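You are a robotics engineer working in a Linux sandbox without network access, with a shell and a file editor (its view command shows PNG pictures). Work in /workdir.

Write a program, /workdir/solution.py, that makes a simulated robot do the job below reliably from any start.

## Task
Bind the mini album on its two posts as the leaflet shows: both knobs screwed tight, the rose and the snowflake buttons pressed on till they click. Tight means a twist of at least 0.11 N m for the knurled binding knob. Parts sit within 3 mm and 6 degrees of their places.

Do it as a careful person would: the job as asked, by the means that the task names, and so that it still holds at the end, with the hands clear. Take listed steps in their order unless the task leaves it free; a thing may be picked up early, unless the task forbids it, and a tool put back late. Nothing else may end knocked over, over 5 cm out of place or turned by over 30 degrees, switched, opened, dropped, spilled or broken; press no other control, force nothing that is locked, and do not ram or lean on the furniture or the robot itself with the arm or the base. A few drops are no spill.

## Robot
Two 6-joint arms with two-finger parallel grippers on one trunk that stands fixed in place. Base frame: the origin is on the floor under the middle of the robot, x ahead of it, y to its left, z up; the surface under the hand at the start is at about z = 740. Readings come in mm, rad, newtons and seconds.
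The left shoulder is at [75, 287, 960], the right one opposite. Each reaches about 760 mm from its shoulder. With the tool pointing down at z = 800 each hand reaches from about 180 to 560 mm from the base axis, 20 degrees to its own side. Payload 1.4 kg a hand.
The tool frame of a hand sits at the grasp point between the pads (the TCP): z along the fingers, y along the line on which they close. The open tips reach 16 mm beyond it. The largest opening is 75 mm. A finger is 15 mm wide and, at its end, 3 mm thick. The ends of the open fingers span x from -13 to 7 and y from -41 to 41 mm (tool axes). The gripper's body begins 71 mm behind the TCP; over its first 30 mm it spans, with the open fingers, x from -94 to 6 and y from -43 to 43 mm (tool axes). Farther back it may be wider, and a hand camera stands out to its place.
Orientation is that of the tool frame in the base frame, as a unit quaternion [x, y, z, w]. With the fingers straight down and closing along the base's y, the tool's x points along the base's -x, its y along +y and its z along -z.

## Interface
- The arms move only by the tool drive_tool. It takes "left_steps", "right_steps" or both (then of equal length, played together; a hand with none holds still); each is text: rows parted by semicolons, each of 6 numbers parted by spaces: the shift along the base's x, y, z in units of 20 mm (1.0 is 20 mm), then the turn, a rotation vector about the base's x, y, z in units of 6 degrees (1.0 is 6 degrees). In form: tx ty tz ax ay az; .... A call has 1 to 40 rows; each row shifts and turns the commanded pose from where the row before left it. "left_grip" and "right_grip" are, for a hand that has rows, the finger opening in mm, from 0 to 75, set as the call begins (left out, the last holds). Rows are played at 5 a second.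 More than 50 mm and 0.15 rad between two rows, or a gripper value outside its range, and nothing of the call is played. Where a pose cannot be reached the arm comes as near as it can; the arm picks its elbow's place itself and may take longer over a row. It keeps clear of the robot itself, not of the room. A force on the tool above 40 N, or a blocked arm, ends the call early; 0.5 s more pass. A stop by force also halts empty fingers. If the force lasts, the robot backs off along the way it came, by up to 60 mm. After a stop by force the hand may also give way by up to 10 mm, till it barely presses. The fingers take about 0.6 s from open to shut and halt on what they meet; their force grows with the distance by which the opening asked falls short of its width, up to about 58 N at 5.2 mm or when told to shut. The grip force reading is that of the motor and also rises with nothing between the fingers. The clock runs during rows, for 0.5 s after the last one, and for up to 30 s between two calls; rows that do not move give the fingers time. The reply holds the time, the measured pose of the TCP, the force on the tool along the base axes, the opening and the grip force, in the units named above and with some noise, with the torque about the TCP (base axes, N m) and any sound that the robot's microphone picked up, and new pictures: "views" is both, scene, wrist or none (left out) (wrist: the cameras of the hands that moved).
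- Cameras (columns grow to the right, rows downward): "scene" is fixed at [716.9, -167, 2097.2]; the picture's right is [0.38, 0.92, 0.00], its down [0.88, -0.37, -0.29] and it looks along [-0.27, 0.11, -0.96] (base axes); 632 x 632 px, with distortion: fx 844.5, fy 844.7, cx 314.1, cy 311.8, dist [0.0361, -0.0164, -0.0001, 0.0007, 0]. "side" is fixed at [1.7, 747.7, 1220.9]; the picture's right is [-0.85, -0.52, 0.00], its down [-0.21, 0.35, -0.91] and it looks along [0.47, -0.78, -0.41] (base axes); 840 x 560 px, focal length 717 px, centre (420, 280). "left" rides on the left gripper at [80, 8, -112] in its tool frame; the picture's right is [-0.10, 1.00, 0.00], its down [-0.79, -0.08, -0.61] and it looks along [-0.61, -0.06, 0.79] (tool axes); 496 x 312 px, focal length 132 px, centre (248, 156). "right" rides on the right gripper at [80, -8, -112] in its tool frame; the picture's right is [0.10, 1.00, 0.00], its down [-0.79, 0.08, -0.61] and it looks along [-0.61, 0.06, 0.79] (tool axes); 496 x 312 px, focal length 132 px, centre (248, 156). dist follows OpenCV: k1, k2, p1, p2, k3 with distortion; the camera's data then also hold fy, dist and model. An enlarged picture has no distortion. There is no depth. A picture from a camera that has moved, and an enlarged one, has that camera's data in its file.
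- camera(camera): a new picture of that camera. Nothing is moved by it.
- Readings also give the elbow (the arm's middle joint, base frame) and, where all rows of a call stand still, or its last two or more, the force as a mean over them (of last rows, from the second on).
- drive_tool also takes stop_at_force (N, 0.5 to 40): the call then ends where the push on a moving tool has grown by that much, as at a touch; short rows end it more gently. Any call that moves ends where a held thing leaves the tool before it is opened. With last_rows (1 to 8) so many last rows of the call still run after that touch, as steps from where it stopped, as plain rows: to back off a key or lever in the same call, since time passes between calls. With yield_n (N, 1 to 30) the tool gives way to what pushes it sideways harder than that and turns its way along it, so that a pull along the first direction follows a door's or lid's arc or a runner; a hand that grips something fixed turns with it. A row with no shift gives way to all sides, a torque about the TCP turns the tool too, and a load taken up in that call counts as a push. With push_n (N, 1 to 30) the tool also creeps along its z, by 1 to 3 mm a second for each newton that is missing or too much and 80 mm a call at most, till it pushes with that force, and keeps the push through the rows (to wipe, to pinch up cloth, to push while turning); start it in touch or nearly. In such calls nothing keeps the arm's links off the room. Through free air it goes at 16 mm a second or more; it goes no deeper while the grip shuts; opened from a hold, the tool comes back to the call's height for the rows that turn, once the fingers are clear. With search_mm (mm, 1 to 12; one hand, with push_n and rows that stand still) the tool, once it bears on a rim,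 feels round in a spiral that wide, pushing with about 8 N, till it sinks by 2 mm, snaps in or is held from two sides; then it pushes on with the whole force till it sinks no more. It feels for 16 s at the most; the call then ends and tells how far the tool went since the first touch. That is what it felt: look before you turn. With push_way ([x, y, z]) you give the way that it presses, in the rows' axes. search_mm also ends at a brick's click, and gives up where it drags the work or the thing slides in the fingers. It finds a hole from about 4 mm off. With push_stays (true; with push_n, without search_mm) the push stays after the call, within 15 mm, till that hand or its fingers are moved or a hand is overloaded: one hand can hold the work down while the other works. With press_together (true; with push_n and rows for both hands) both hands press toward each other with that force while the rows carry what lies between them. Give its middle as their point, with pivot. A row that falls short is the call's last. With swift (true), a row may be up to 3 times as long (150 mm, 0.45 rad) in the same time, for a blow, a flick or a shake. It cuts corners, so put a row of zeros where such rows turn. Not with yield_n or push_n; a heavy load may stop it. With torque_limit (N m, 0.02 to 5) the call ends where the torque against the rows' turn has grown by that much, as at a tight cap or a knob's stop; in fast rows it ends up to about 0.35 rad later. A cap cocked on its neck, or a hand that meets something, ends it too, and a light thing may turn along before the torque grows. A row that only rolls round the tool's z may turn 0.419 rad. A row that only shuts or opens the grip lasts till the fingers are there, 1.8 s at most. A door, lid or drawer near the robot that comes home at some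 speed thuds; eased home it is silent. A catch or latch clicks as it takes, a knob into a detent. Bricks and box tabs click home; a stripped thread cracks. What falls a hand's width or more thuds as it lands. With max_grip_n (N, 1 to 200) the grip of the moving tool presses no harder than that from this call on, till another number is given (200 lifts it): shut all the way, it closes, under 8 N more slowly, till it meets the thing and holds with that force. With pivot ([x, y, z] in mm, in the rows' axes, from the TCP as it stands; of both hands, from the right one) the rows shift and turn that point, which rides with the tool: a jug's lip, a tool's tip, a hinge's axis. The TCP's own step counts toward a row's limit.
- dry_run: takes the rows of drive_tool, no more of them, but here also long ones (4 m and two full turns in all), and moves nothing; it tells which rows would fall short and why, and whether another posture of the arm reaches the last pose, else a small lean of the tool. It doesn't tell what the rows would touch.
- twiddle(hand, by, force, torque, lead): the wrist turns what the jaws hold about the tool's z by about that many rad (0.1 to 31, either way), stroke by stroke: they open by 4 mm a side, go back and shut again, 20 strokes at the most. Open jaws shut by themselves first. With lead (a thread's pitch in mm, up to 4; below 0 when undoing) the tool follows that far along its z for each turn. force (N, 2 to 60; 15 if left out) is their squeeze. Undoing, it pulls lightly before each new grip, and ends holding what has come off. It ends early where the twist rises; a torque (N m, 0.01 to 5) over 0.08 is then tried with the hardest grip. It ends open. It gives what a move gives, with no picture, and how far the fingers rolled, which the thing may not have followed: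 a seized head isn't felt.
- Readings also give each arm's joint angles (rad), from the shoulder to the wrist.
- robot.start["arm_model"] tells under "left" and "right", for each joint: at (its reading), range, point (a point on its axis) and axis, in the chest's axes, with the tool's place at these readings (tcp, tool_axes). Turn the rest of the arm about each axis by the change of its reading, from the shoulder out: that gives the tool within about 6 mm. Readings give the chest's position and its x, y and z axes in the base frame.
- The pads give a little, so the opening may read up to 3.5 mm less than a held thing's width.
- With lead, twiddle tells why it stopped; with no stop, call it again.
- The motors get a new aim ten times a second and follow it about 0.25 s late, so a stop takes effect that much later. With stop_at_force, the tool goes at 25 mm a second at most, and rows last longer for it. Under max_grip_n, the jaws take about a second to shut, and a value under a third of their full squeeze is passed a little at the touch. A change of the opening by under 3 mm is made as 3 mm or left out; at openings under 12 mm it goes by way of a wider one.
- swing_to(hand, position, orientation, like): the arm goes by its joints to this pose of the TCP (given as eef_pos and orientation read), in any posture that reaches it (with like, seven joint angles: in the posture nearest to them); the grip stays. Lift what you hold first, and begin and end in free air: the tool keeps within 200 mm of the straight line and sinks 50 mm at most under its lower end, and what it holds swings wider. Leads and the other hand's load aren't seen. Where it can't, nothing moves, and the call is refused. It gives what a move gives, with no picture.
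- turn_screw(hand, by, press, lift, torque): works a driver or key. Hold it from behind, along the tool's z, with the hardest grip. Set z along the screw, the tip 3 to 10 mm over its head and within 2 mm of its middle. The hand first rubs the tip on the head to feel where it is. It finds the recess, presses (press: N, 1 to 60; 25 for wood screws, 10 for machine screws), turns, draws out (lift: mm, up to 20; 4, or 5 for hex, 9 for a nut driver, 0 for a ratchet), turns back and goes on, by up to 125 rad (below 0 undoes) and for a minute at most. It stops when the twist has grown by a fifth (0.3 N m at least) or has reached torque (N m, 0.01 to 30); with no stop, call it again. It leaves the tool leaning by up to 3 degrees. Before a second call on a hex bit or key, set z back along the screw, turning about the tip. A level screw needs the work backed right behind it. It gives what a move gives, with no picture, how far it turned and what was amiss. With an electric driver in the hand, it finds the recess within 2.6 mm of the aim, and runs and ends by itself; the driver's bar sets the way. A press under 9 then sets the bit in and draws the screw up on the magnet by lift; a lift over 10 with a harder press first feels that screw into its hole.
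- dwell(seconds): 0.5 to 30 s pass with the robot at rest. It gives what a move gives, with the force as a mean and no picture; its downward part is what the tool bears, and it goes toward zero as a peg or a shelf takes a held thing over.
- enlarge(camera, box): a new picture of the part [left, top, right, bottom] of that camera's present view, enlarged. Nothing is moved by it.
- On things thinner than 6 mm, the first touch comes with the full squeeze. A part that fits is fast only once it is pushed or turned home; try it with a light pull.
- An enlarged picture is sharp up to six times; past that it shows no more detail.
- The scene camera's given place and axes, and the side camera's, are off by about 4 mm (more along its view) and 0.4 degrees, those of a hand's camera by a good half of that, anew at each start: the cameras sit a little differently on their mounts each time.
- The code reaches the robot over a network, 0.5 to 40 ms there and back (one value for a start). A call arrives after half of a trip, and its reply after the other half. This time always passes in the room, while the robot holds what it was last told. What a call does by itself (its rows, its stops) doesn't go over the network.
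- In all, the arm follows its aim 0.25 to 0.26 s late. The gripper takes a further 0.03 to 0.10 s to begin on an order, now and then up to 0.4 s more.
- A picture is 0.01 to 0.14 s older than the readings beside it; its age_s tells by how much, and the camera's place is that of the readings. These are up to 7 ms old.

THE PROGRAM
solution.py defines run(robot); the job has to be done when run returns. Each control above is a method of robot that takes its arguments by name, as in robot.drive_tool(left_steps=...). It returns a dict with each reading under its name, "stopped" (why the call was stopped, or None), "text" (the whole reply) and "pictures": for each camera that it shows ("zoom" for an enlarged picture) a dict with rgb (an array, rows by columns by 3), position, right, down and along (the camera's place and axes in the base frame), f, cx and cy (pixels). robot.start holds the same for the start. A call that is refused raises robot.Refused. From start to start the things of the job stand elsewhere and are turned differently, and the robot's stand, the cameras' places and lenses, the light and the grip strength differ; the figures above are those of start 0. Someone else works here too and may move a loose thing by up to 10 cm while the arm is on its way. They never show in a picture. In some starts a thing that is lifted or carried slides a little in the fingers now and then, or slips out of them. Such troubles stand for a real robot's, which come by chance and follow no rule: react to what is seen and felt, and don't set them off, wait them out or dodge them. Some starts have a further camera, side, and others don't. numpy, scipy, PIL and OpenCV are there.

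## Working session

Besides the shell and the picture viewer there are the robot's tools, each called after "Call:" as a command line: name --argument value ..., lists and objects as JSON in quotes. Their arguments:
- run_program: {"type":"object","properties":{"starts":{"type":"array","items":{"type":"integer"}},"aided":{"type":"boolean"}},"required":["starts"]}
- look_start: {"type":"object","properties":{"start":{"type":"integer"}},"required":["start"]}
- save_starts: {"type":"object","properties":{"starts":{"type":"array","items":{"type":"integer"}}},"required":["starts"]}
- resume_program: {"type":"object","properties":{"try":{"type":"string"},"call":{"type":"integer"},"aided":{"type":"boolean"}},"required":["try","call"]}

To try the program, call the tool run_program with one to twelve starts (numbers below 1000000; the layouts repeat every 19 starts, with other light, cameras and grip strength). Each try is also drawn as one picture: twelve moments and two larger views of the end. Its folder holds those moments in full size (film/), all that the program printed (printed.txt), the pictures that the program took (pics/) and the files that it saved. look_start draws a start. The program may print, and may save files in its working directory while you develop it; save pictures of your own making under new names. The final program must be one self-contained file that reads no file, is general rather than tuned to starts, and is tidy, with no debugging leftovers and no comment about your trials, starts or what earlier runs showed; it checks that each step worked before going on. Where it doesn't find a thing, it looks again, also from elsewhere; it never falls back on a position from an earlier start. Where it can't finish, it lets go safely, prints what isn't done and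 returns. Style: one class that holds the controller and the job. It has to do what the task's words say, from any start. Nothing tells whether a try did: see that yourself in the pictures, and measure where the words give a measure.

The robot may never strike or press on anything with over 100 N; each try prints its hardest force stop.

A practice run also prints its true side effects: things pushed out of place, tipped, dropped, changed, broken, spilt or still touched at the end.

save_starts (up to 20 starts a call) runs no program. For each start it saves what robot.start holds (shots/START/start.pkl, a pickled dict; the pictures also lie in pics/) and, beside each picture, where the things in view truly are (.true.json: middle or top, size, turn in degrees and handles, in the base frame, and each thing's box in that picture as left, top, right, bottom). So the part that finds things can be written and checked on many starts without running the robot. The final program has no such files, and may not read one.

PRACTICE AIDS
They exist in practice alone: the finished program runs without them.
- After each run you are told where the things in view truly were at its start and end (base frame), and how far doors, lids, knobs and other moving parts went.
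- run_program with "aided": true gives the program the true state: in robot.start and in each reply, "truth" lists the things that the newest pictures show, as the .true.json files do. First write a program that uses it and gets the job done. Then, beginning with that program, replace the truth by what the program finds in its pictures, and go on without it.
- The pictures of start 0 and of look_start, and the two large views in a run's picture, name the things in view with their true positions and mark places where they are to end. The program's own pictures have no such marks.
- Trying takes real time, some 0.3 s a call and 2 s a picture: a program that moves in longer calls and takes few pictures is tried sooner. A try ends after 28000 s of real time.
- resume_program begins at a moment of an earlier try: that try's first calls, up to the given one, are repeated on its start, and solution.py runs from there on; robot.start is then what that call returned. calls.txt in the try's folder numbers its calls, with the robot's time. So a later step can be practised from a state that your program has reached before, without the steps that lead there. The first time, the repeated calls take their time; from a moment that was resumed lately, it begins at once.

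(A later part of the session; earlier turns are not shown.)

Call:
run_program --starts '[0]' --aided true

```text
start 0: the program ran to its end; ended at 1 s after 18 calls; force stops 0; side effects: none; picture: runs/002_start0/film.png
truly, at the start (base frame, mm): purple album page middle [407.0, 263.0, 755.0], turned -84.0 degrees; spacer strip middle [403.0, -206.0, 754.0], turned -110.0 degrees; teal album page middle [500.0, 128.0, 755.0], turned -89.0 degrees; spacer strip middle [446.0, -223.0, 754.0], turned -113.0 degrees; white album page middle [328.0, 116.0, 755.0], turned -85.0 degrees; spacer strip middle [489.0, -240.0, 754.0], turned -111.0 degrees; red album page middle [493.0, 270.0, 755.0], turned -87.0 degrees; spacer strip middle [532.0, -256.0, 754.0], turned -109.0 degrees; green album page middle [322.0, 256.0, 755.0], turned -83.0 degrees; spacer strip middle [574.0, -273.0, 754.0], turned -112.0 degrees; album front cover middle [417.0, 122.0, 756.0], turned -88.0 degrees; knurled binding knob middle [327.0, -149.0, 747.0], turned -83.0 degrees; knurled binding knob middle [343.0, -311.0, 747.0], turned -51.0 degrees; paper rose middle [405.0, -123.0, 747.0], turned -93.0 degrees; snowflake button middle [616.0, -42.0, 744.0], turned -57.0 degrees; snowflake button middle [399.0, -69.0, 744.0], turned -17.0 degrees
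truly, at the end (base frame, mm): purple album page middle [407.0, 263.0, 755.0], turned -84.0 degrees; spacer strip middle [403.0, -206.0, 754.0], turned -110.0 degrees; teal album page middle [500.0, 128.0, 755.0], turned -89.0 degrees; spacer strip middle [446.0, -223.0, 754.0], turned -113.0 degrees; white album page middle [328.0, 116.0, 755.0], turned -85.0 degrees; spacer strip middle [489.0, -240.0, 754.0], turned -111.0 degrees; red album page middle [493.0, 270.0, 755.0], turned -87.0 degrees; spacer strip middle [532.0, -256.0, 754.0], turned -109.0 degrees; green album page middle [322.0, 256.0, 755.0], turned -83.0 degrees; spacer strip middle [574.0, -273.0, 754.0], turned -112.0 degrees; album front cover middle [417.0, 122.0, 756.0], turned -88.0 degrees; knurled binding knob middle [327.0, -149.0, 747.0], turned -83.0 degrees; knurled binding knob middle [343.0, -311.0, 747.0], turned -51.0 degrees; paper rose middle [405.0, -123.0, 747.0], turned -93.0 degrees; snowflake button middle [616.0, -42.0, 744.0], turned -57.0 degrees; snowflake button middle [399.0, -69.0, 744.0], turned -17.0 degrees
,  0.    ]), 'down': array([-0.2143,  0.3532, -0.9107]), 'along': array([ 0.4723, -0.7786, -0.4131]), 'f': 4304.6, 'cx': 840.0, 'cy': -299.0, 'age_s': 0.077}
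side [380, 340, 520, 433] (560, 840, 3) {'position': array([   1.7,  747.7, 1220.9]), 'right': array([-0.855 , -0.5186,  0.    ]), 'down': array([-0.2143,  0.3532, -0.9107]), 'along': array([ 0.4723, -0.7786, -0.4131]), 'f': 4304.6, 'cx': 240.0, 'cy': -359.0, 'age_s': 0.06}
side [400, 230, 560, 337] (560, 840, 3) {'position': array([   1.7,  747.7, 1220.9]), 'right': array([-0.855 , -0.5186,  0.    ]), 'down': array([-0.2143,  0.3532, -0.9107]), 'along': array([ 0.4723, -0.7786, -0.4131]), 'f': 3754.8, 'cx': 106.0, 'cy': 261.7, 'age_s': 0.064}
scene [265, 345, 385, 465] (632, 632, 3) {'position': array([ 716.9, -167. , 2097.2]), 'right': array([0.3837, 0.9235, 0.    ]), 'down': array([ 0.8842, -0.3674, -0.2884]), 'along': array([-0.2663,  0.1106, -0.9575]), 'f': 4449.3, 'cx': 258.4, 'cy': -174.5, 'age_s': 0.112}
scene [360, 285, 460, 385] (632, 632, 3) {'position': array([ 716.9, -167. , 2097.2]), 'right': array([0.3837, 0.9235, 0.    ]), 'down': array([ 0.8842, -0.3674, -0.2884]), 'along': array([-0.2663,  0.1106, -0.9575]), 'f': 5340.6, 'cx': -289.8, 'cy': 169.4, 'age_s': 0.095}
scene [245, 345, 315, 395] (632, 632, 3) {'position': array([ 716.9, -167. , 2097.2]), 'right': array([0.3837, 0.9235, 0.    ]), 'down': array([ 0.8842, -0.3674, -0.2884]), 'along': array([-0.2663,  0.1106, -0.9575]), 'f': 7626.0, 'cx': 623.9, 'cy': -209.3, 'age_s': 0.078}
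scene [175, 375, 280, 480] (632, 632, 3) {'position': array([ 716.9, -167. , 2097.2]), 'right': array([0.3837, 0.9235, 0.    ]), 'down': array([ 0.8842, -0.3674, -0.2884]), 'along': array([-0.2663,  0.1106, -0.9575]), 'f': 5085.9, 'cx': 837.1, 'cy': -379.8, 'age_s': 0.082}
scene [275, 500, 380, 605] (632, 632, 3) {'position': array([ 716.9, -167. , 2097.2]), 'right': array([0.3837, 0.9235, 0.    ]), 'down': array([ 0.8842, -0.3674, -0.2884]), 'along': array([-0.2663,  0.1106, -0.9575]), 'f': 5093.7, 'cx': 235.5, 'cy': -1130.9, 'age_s': 0.065}
scene [340, 245, 445, 350] (632, 632, 3) {'position': array([ 716.9, -167. , 2097.2]), 'right': array([0.3837, 0.9235, 0.    ]), 'down': array([ 0.8842, -0.3674, -0.2884]), 'along': array([-0.2663,  0.1106, -0.9575]), 'f': 5085.9, 'cx': -155.9, 'cy': 401.9, 'age_s': 0.069}
6.02 times; it has an f, cx and cy of its own dict_keys(['stopped', 'text', '6.02 times; it has an f, cx and cy of its own', 'truth', 'pictures'])
```

```bash
cd /workdir; ls -R runs/002_start0 | head -80; head -c 1500 runs/002_start0/printed.txt; cat runs/002_start0/calls.txt
```

```text
runs/002_start0:
calls.txt
film
film.png
pics
printed.txt
solution.py

runs/002_start0/film:
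00_0s.png
01_0s.png
02_0s.png
03_0s.png
04_0s.png
05_0s.png
06_0s.png
07_0s.png
08_0s.png
09_1s.png
10_1s.png
11_1s.png

runs/002_start0/pics:
000_left.json
000_left.png
000_right.json
000_right.png
000_scene.json
000_scene.png
000_side.json
000_side.png
001_scene.json
001_scene.png
002_zoom.json
002_zoom.png
003_zoom.json
003_zoom.png
004_zoom.json
004_zoom.png
005_zoom.json
005_zoom.png
006_zoom.json
006_zoom.png
007_zoom.json
007_zoom.png
008_zoom.json
008_zoom.png
009_zoom.json
009_zoom.png
010_zoom.json
010_zoom.png
011_zoom.json
011_zoom.png
012_zoom.json
012_zoom.png
013_zoom.json
013_zoom.png
014_zoom.json
014_zoom.png
015_zoom.json
015_zoom.png
016_zoom.json
016_zoom.png
017_zoom.json
017_zoom.png
018_zoom.json
018_zoom.png
['Refused', 'start']
taken
side [90, 90, 400, 360] (560, 840, 3) {'position': array([   1.7,  747.7, 1220.9]), 'right': array([-0.855 , -0.5186,  0.    ]), 'down': array([-0.2143,  0.3532, -0.9107]), 'along': array([ 0.4723, -0.7786, -0.4131]), 'f': 1488.0, 'cx': 783.0, 'cy': 394.1, 'age_s': 0.12}
side [100, 140, 240, 235] (560, 840, 3) {'position': array([   1.7,  747.7, 1220.9]), 'right': array([-0.855 , -0.5186,  0.    ]), 'down': array([-0.2143,  0.3532, -0.9107]), 'along': array([ 0.4723, -0.7786, -0.4131]), 'f': 4229.1, 'cx': 1893.7, 'cy': 825.3, 'age_s': 0.113}
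side [200, 120, 340, 215] (560, 840, 3) {'position': array([   1.7,  747.7, 1220.9]), 'right': array([-0.855 , -0.5186,  0.    ]), 'down': array([-0.2143,  0.3532, -0.9107]), 'along': array([ 0.4723, -0.7786, -0.4131]), 'f': 4229.1, 'cx': 1304.2, 'cy': 943.2, 'age_s': 0.106}
side [140, 200, 280, 295] (560, 840, 3) {'position': array([   1.7,  747.7, 1220.9]), 'right': array([-0.855 , -0.5186,  0.    ]), 'down': array([-0.2143,  0.3532, -0.9107]), 'along': array([ 0.4723, -0.7786, -0.4131]), 'f': 4229.1, 'cx': 1657.9, 'cy': 471.6, 'age_s': 0.1}
side [240, 180, 380, 275] (560, 840, 3) {'position': array([   1.7,  747.7, 1220.9]), 'right': array([-0.855 , -0.5186,  0.    ]), 'down': array([-0.2143,  0.3532, -0.9107]), 'along': array([ 0.4723, -0.7786, -0.4131]), 'f': 4229.1, 'cx': 1068.4, 'cy': 589.5, 'age_s': 0.093}
side [180, 260, 320, 355] (560, 840, 3) {'position': array([   1.7,  747.7, 1220.9]), 'right': arra1 0.1 s camera
2 0.2 s enlarge
3 0.2 s enlarge
4 0.3 s enlarge
5 0.4 s enlarge
6 0.4 s enlarge
7 0.5 s enlarge
8 0.5 s enlarge
9 0.6 s enlarge
10 0.7 s enlarge
11 0.7 s enlarge
12 0.8 s enlarge
13 0.8 s enlarge
14 0.9 s enlarge
15 0.9 s enlarge
16 1.0 s enlarge
17 1.1 s enlarge
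18 1.1 s enlarge
```

View /workdir/runs/002_start0/pics/002_zoom.png

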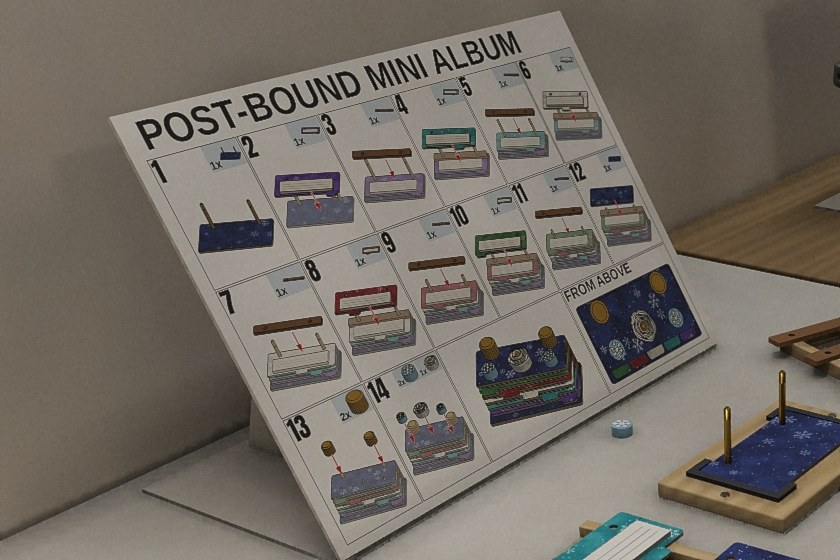

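```bash
cd /workdir; cat > mont.py <<'EOF'
import sys
from PIL import Image
def mont(files,out,cols=2,scale=1.0):
    ims=[Image.open(f).convert('RGB') for f in files]
    ims=[i.resize((int(i.width*scale),int(i.height*scale)),Image.LANCZOS) for i in ims]
    w=max(i.width for i in ims);h=max(i.height for i in ims)
    rows=(len(ims)+cols-1)//cols
    M=Image.new('RGB',(w*cols,h*rows))
    for k,i in enumerate(ims): M.paste(i,((k%cols)*w,(k//cols)*h))
    M.save(out)
if __name__=='__main__':
    mont(sys.argv[4:],sys.argv[1],int(sys.argv[2]),float(sys.argv[3]))
EOF
P=runs/002_start0/pics; python3 mont.py tmp/a.png 2 1 $P/00{3,4,5,6,7,8}_zoom.png; python3 mont.py tmp/b.png 3 1 $P/01{3,4,5,6,7,8}_zoom.png;  python3 mont.py tmp/c.png 2 1 $P/{009,010,011,012}_zoom.png
```

```text
(no output)
```

View /workdir/tmp/a.png

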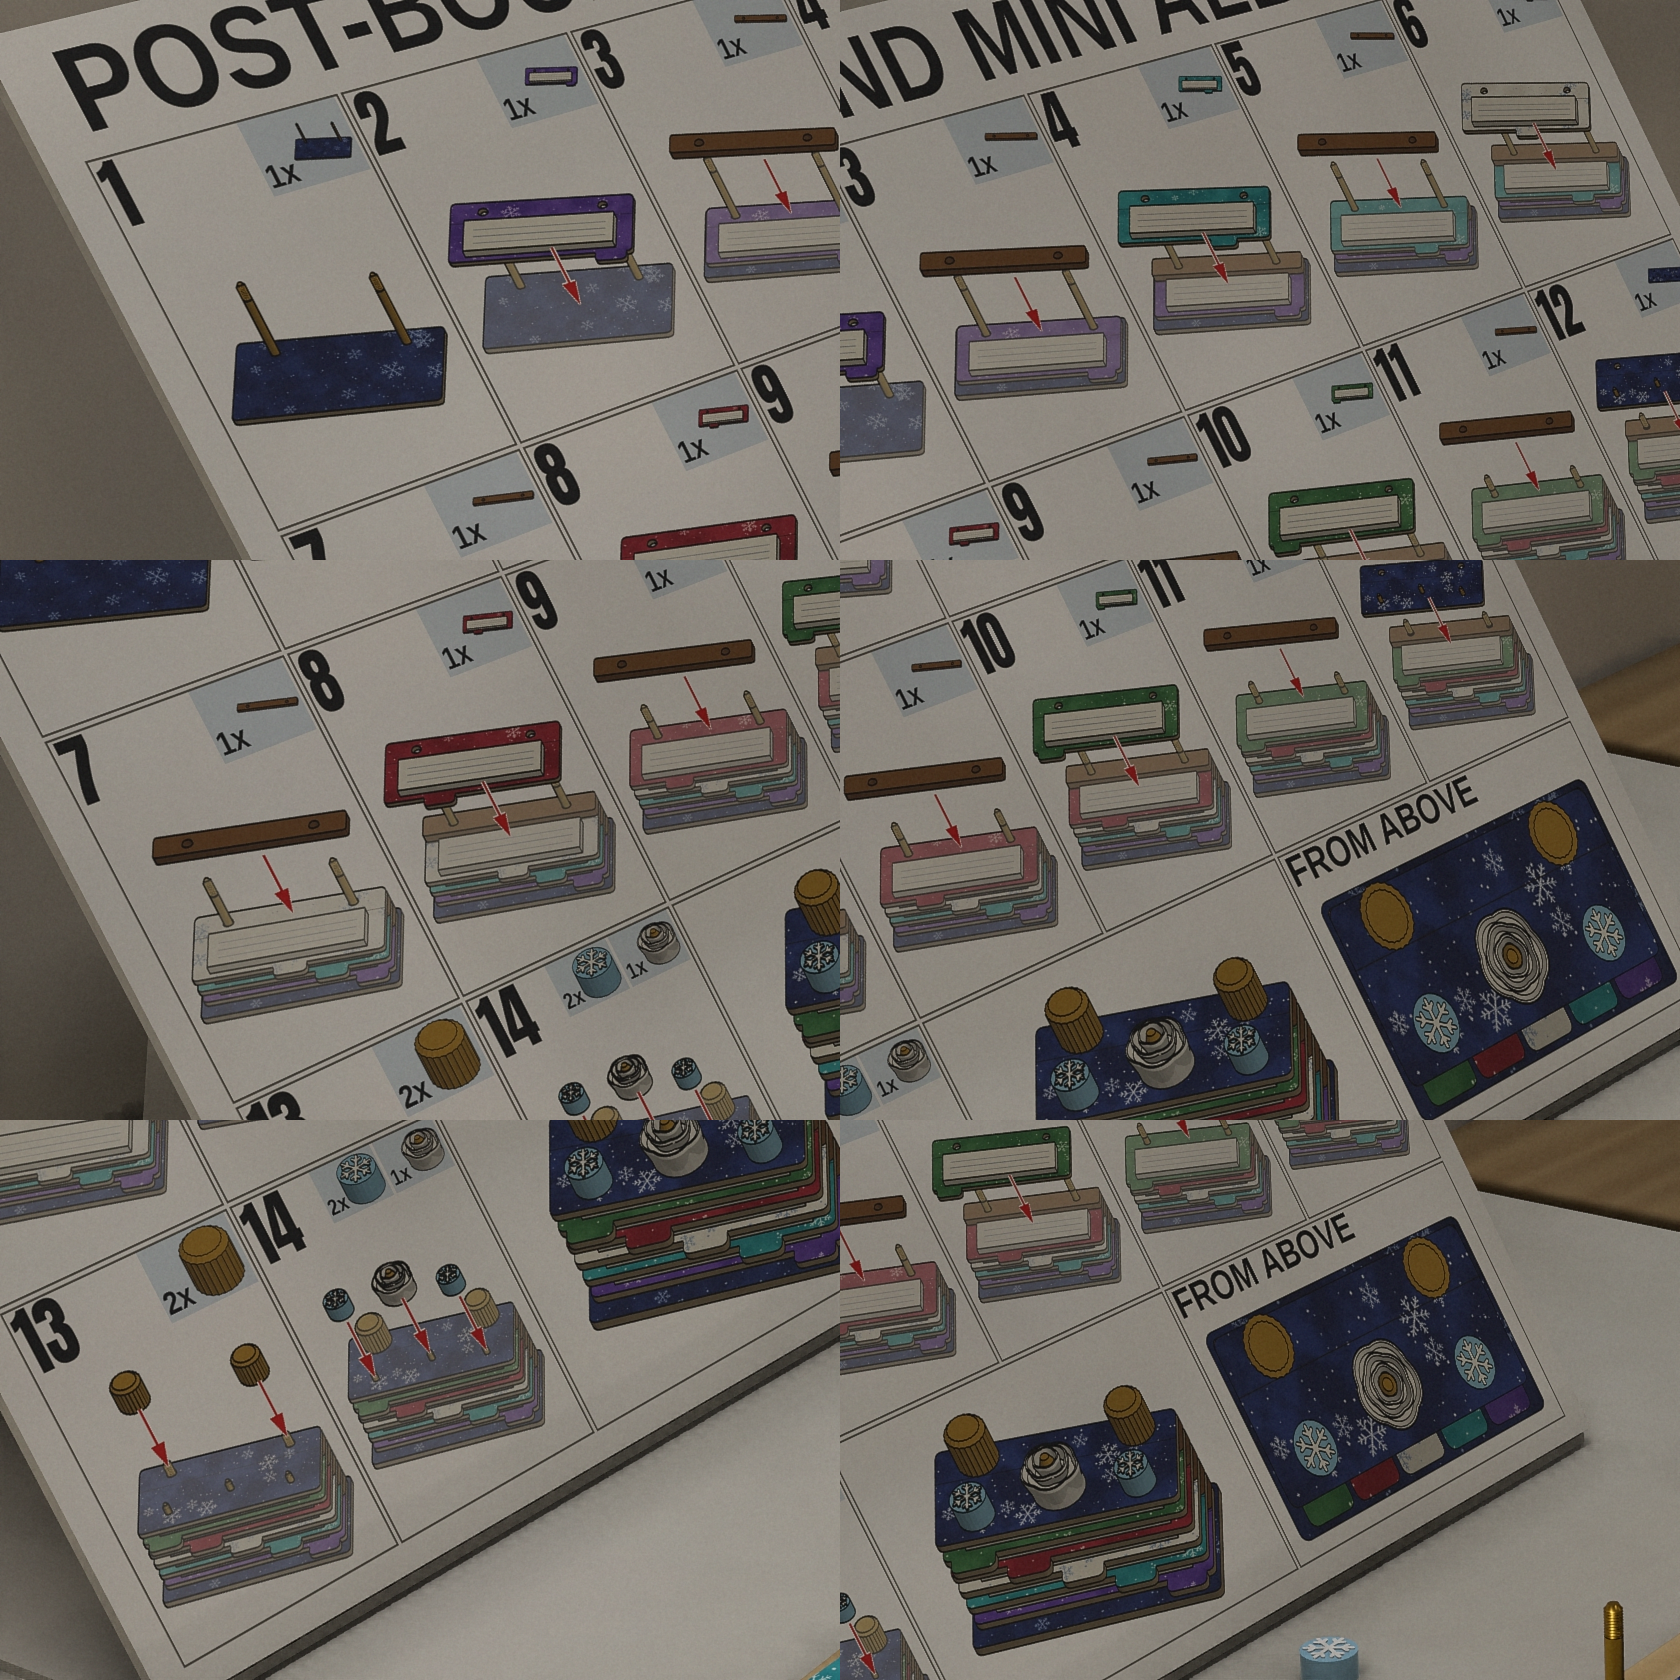

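View /workdir/tmp/b.png

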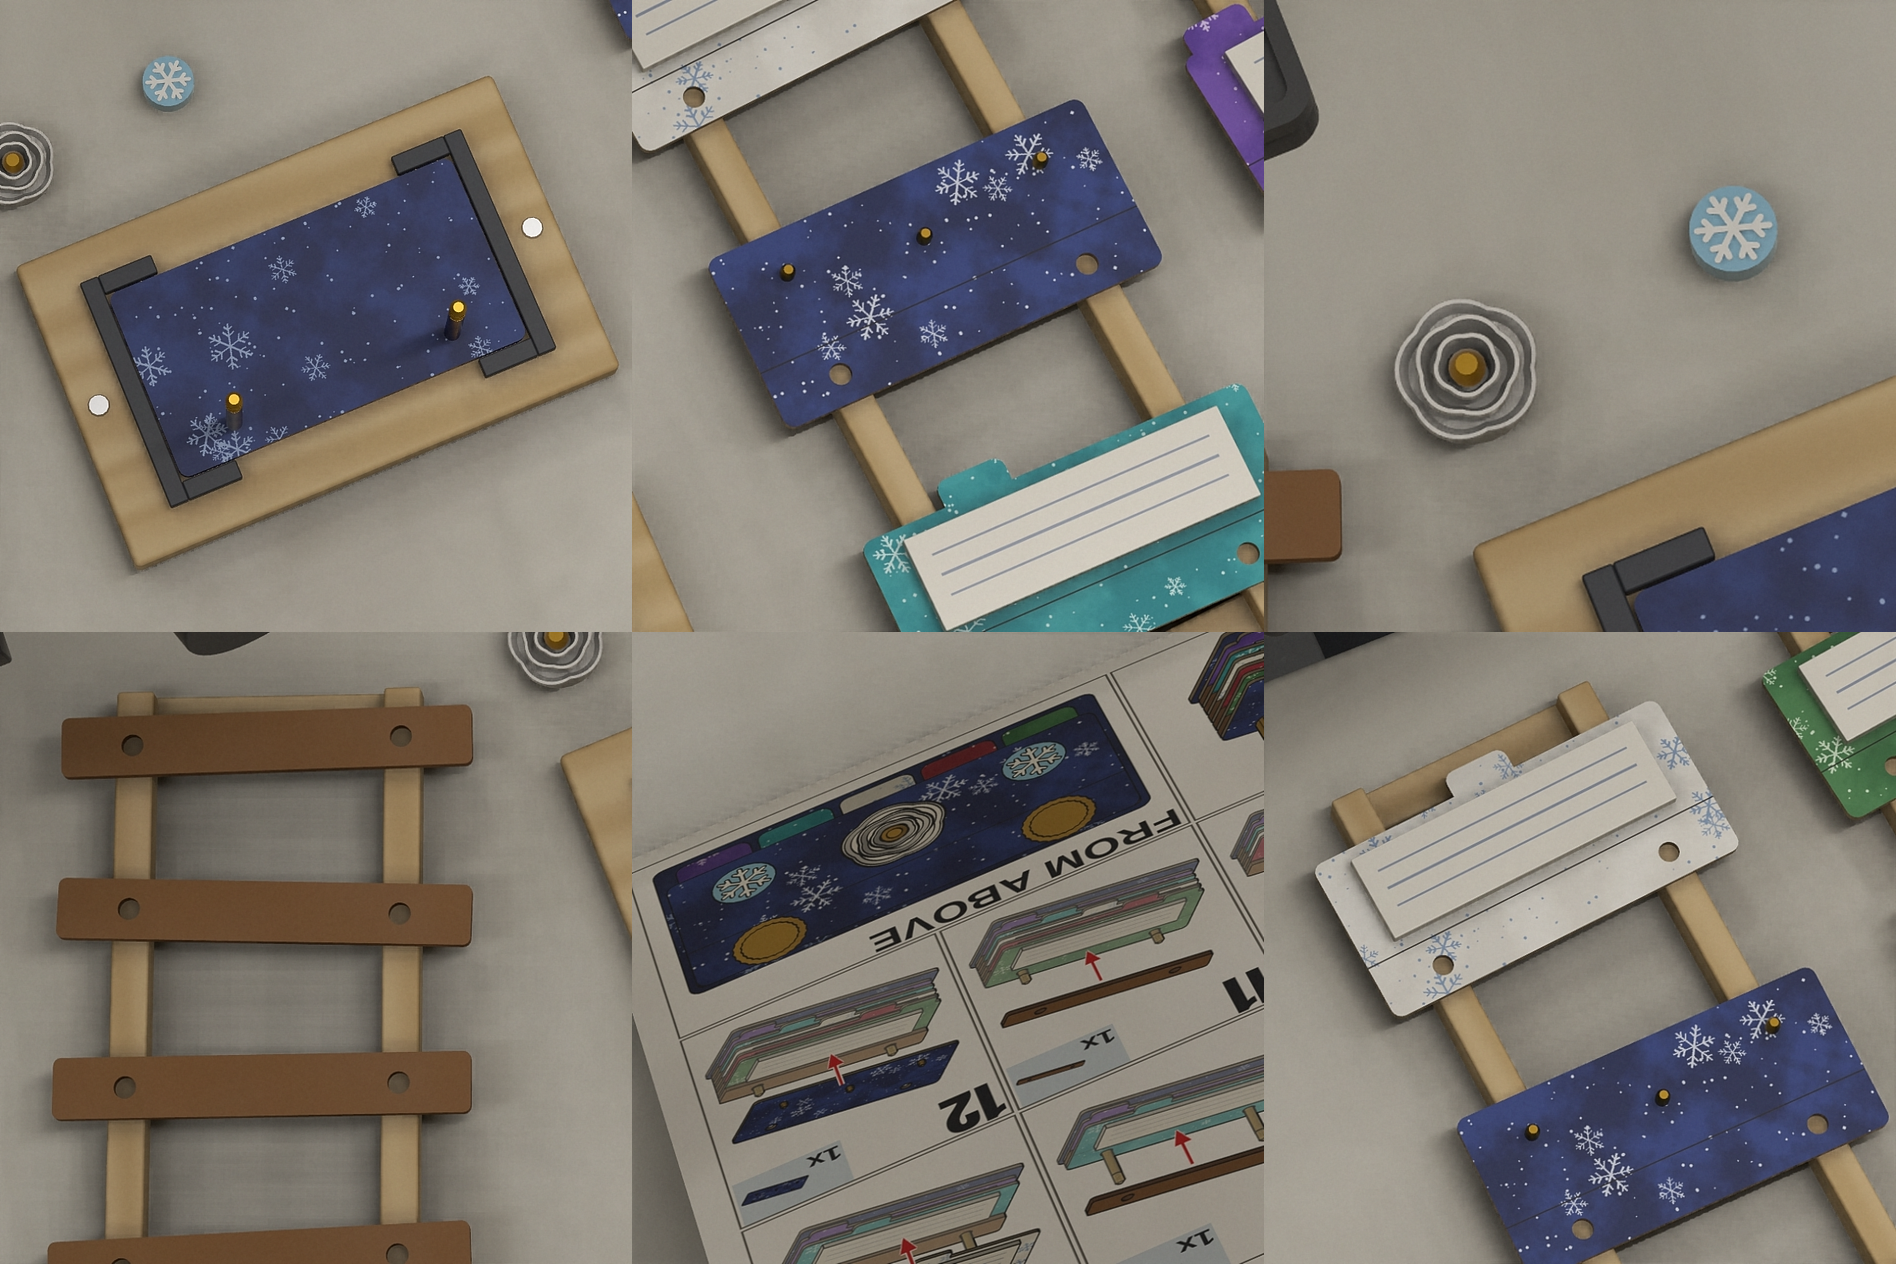

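View /workdir/tmp/c.png

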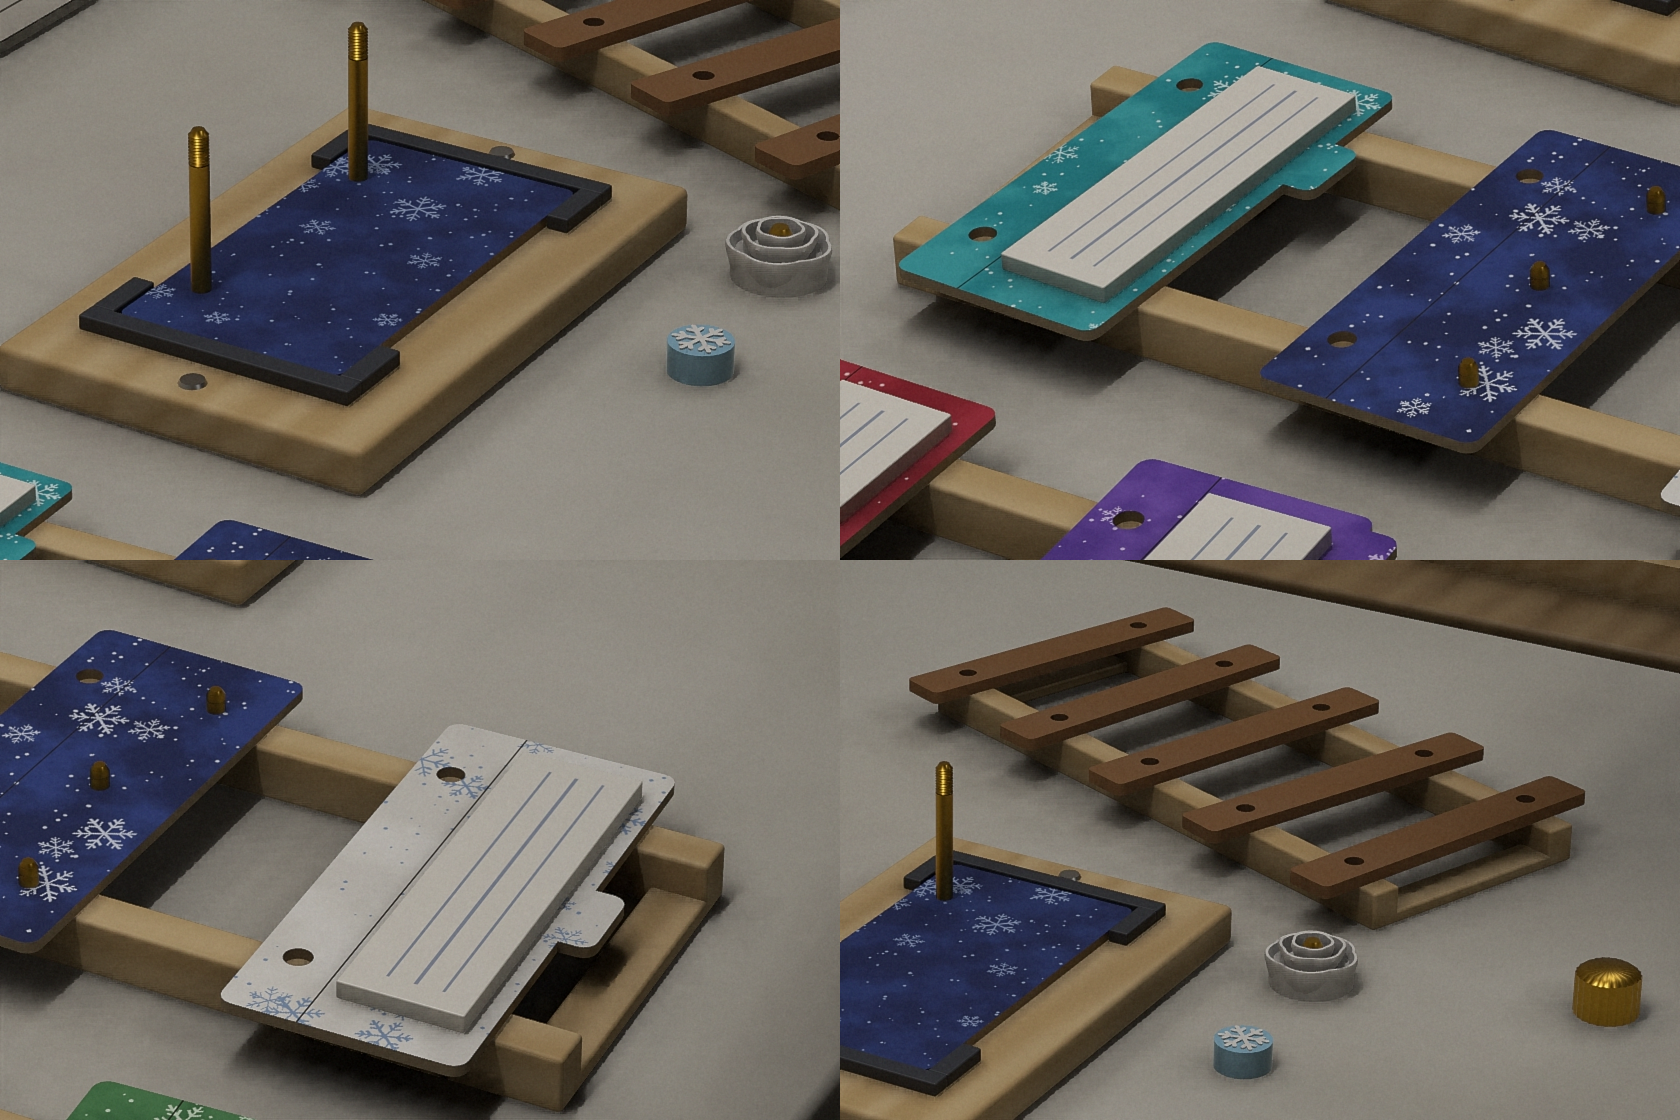

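```bash
cd /workdir
cat > dev.py <<'EOF'
import numpy as np, cv2, json, glob, pickle
def load(s): return pickle.load(open(f'shots/{s}/start.pkl','rb'))
def truth(s):
    T={}
    for f in glob.glob(f'shots/{s}/pics/*.true.json'):
        for t in json.load(open(f))['things']: T[(t['name'],tuple(t['centre']))]=t
    return list(T.values())
def proj(p,P):
    d=np.asarray(P,float)-p['position']
    z=d@np.asarray(p['along']); x=d@np.asarray(p['right'])/z; y=d@np.asarray(p['down'])/z
    if 'dist' in p:
        k1,k2,p1,p2,k3=p['dist']; r=x*x+y*y; g=1+k1*r+k2*r*r+k3*r**3
        x,y=x*g+2*p1*x*y+p2*(r+2*x*x), y*g+p1*(r+2*y*y)+2*p2*x*y
    return np.stack([p['cx']+p['f']*x,p['cy']+p.get('fy',p['f'])*y],-1)
def ortho(p,z,x0=180,x1=760,y0=-460,y1=460,res=1.0):
    xs=np.arange(x1,x0,-res);ys=np.arange(y1,y0,-res)
    X,Y=np.meshgrid(xs,ys,indexing='ij')
    uv=proj(p,np.stack([X,Y,np.full_like(X,z)],-1)).astype(np.float32)-0.5
    return cv2.remap(p['rgb'],uv[...,0],uv[...,1],cv2.INTER_LINEAR),X,Y
def pic(path):
    from PIL import Image
    p=json.load(open(path[:-4]+'.json'))
    p={k:(np.array(v) if isinstance(v,list) else v) for k,v in p.items()}
    p['rgb']=np.array(Image.open(path).convert('RGB')); return p
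def save(path,im): cv2.imwrite(path,np.ascontiguousarray(im[...,::-1]))
EOF
python3 - <<'EOF'
from dev import *
ims=[]
J={}
for s in range(19):
    st=load(s); im,X,Y=ortho(st['pictures']['scene'],755)
    T=truth(s); cov=[t for t in T if 'cover' in t['name']][0]['centre']
    f=cv2.GaussianBlur(im,(0,0),2).astype(float)
    m=((f[...,2]-f[...,0]>12)&(f[...,2]-f[...,1]>10)&(f[...,0]<110)&(Y<cov[1]-70)&(X<680)).astype(np.uint8)
    n,l,stt,c=cv2.connectedComponentsWithStats(m)
    k=1+np.argmax(stt[1:,4]); pts=np.stack([X[l==k],Y[l==k]],-1).astype(np.float32)
    r=cv2.minAreaRect(pts); print(s,np.round(r[0]),np.round(r[1]),round(r[2]))
    J[s]=r
    ims.append(cv2.resize(im,None,fx=.45,fy=.45,interpolation=cv2.INTER_AREA))
ims.append(ims[0]*0)
save('tmp/a.png',np.vstack([np.hstack(ims[i*4:i*4+4]) for i in range(5)]))
pickle.dump(J,open('tmp/jig.pkl','wb'))
EOF
```

```text
0 [494. -55.] [116.  63.] 90
1 [538. -98.] [118.  65.] 90
2 [484.  42.] [ 61. 115.] 0
3 [447.  -6.] [ 65. 118.] 1
4 [441.  -1.] [116.  62.] 90
5 [426.  -8.] [115.  62.] 90
6 [ 443. -106.] [115.  62.] 89
7 [532. -13.] [118.  64.] 89
8 [432.  46.] [118.  64.] 90
9 [623. -73.] [50. 88.] 1
10 [441. -93.] [ 60. 114.] 0
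11 [490. -60.] [115.  62.] 90
12 [446.  -6.] [118.  64.] 89
13 [490.  38.] [118.  63.] 89
14 [ 442. -104.] [ 63. 117.] 0
15 [487.  13.] [30. 60.] 90
16 [436. -56.] [117.  63.] 90
17 [487.  41.] [ 64. 117.] 0
18 [434.  -2.] [119.  66.] 89
```

View /workdir/tmp/a.png

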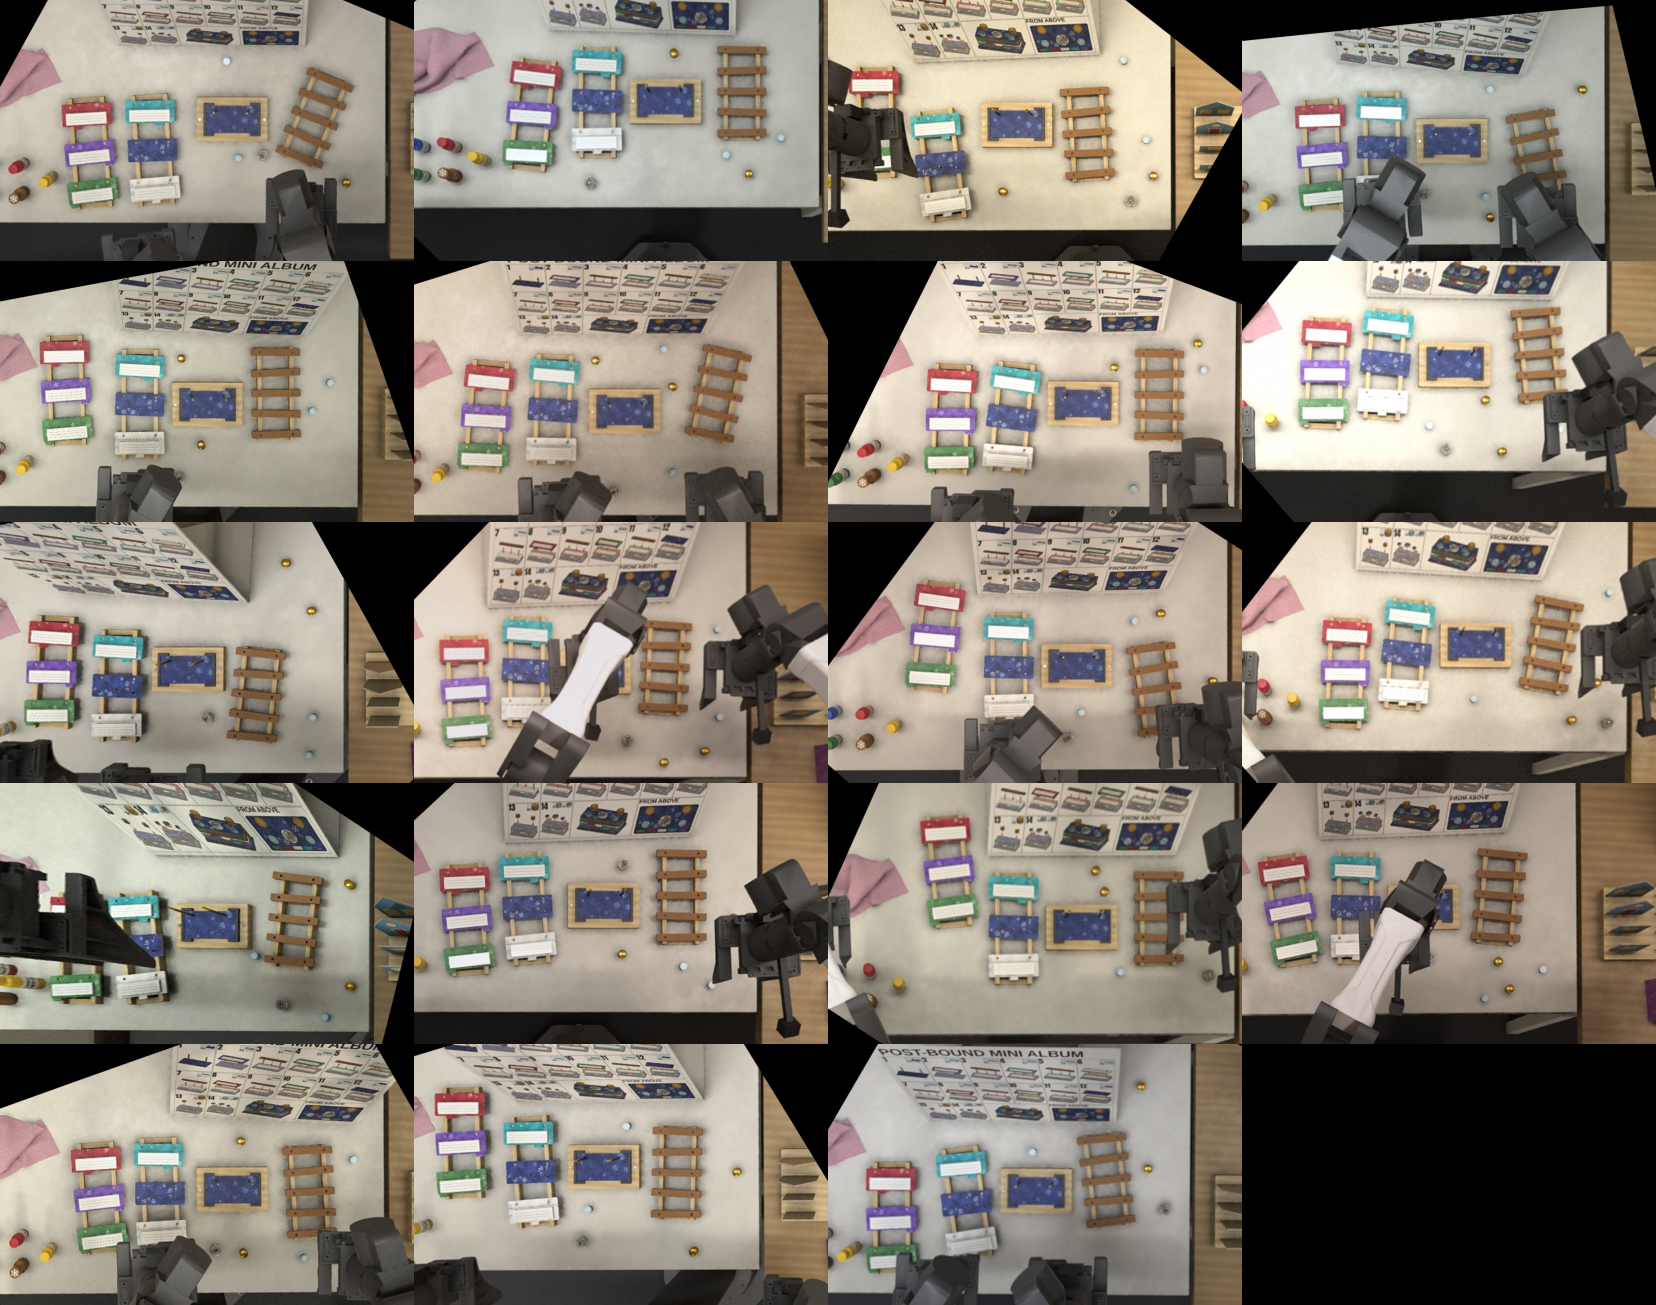

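```bash
cd /workdir; cat > kin.py <<'EOF'
import numpy as np
from scipy.spatial.transform import Rotation as Rot
def rot(v): return Rot.from_rotvec(v).as_matrix()
class Kin:
    def __init__(s,m,chest):
        k=[0,1,3,4,5,6]
        s.at=np.array(m['at'])[k]; s.rng=np.array(m['range'])[k]; s.pt=np.array(m['point'])[k]+chest
        s.ax=np.array(m['axis'])[k]; s.ax/=np.linalg.norm(s.ax,axis=1)[:,None]
        s.p0=np.array(m['tcp'])+chest; s.R0=Rot.from_matrix(np.array(m['tool_axes']).T).as_matrix()
    def fk(s,q,jac=False):
        R=np.eye(3);t=np.zeros(3);A=[];P=[]
        for i in range(6):
            A.append(R@s.ax[i]);P.append(R@s.pt[i]+t)
            r=rot(s.ax[i]*(q[i]-s.at[i])); t=t+R@(s.pt[i]-r@s.pt[i]); R=R@r
        p=R@s.p0+t; R=R@s.R0
        if not jac: return p,R
        A=np.array(A);P=np.array(P)
        return p,R,np.vstack([np.cross(A,p-P).T,A.T]),P
    def ik(s,p,R,q=None,n=40):
        q=s.at.copy() if q is None else q.copy()
        for _ in range(n):
            pp,RR,J,_=s.fk(q,True)
            e=np.r_[p-pp,200*Rot.from_matrix(R@RR.T).as_rotvec()]
            if np.linalg.norm(e)<0.05: break
            J=J.copy();J[3:]*=200
            d=np.linalg.solve(J.T@J+25*np.eye(6),J.T@e)
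            q=np.clip(q+d/max(1,np.abs(d).max()/0.4),s.rng[:,0],s.rng[:,1])
        return q,np.linalg.norm(e)
EOF
python3 - <<'EOF'
from dev import *; from kin import *
np.set_printoptions(precision=2,suppress=True,linewidth=150)
st=load(0); K={h:Kin(st['arm_model'][h],np.array(st['chest position'])) for h in('left','right')}
for s in (1,2,5,12):
    t=load(s)
    for h in K:
        q=np.array(t[h+'_joint angles'])[[0,1,3,4,5,6]]
        print(s,h,q,K[h].fk(q)[0],t[h+'_eef_pos'])
k=K['left']
D=np.diag([-1.,1,-1])
for x in (300,400,450,480,500,520,530,540,545,550,560):
    q,e=k.ik(np.array([x,300,770.]),D); print(x,q,round(e,1))
p,R,J,P=k.fk(np.array([0,0,1.57,1.57,1.5708,0]),True); print(p,R,P,J[3:].T)
EOF
```

```text
1 left [-0.39  0.11  1.78  1.25  1.59 -0.38] [293.68 415.41 962.5 ] [294.1, 415.4, 962.5]
1 right [-0.77  0.04  1.66  1.43  1.58 -0.77] [ 219.24 -498.54 1011.83] [218.8, -499.2, 1011.9]
2 left [0.3  0.26 1.59 1.29 1.56 0.3 ] [340.82 196.95 965.03] [341.2, 196.4, 965.1]
2 right [-0.55  0.09  1.6   1.45  1.59 -0.55] [ 266.35 -457.34 1013.8 ] [266.5, -457.9, 1013.6]
5 left [0.54 0.27 1.42 1.45 1.56 0.53] [ 308.82  123.87 1005.04] [309.0, 123.9, 1004.8]
5 right [0.51 0.22 1.65 1.28 1.56 0.51] [ 303.22 -138.93  964.85] [303.5, -138.8, 964.8]
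12 left [0.59 0.37 1.45 1.32 1.56 0.59] [320.21  92.88 965.95] [320.6, 92.6, 966.5]
12 right [0.54 0.27 1.58 1.29 1.57 0.53] [ 309.86 -125.14  965.08] [309.8, -125.0, 965.3]
300 [ 0.    0.4   2.29  0.46  1.57 -0.  ] 0.0
400 [ 0.    0.68  1.8   0.67  1.57 -0.  ] 0.0
450 [ 0.    0.84  1.5   0.8   1.57 -0.  ] 0.0
480 [ 0.    0.95  1.29  0.91  1.57 -0.  ] 0.0
500 [ 0.    1.03  1.12  0.99  1.57 -0.  ] 0.0
520 [ 0.    1.13  0.92  1.08  1.57 -0.  ] 0.0
530 [ 0.    1.2   0.8   1.15  1.57 -0.  ] 0.0
540 [ 0.    1.28  0.63  1.23  1.57 -0.  ] 0.0
545 [ 0.    1.34  0.51  1.29  1.57 -0.  ] 0.0
550 [ 0.    1.47  0.24  1.43  1.57 -0.  ] 0.1
560 [ 0.    1.57  0.03  1.53  1.57 -0.  ] 11.8
[ 281.34  299.99 1043.91] [[-1. -0.  0.]
 [-0.  1. -0.]
 [-0. -0. -1.]] [[  60.    300.    919.2 ]
 [  80.04  299.96  960.1 ]
 [  80.05  299.99 1224.09]
 [ 324.97  300.03 1284.28]
 [ 364.61  300.02 1210.28]
 [ 325.08  300.01 1174.98]] [[ 0.  0. -1.]
 [-0.  1.  0.]
 [-0.  1. -0.]
 [-0.  1. -0.]
 [ 1.  0.  0.]
 [-0.  0.  1.]]
```

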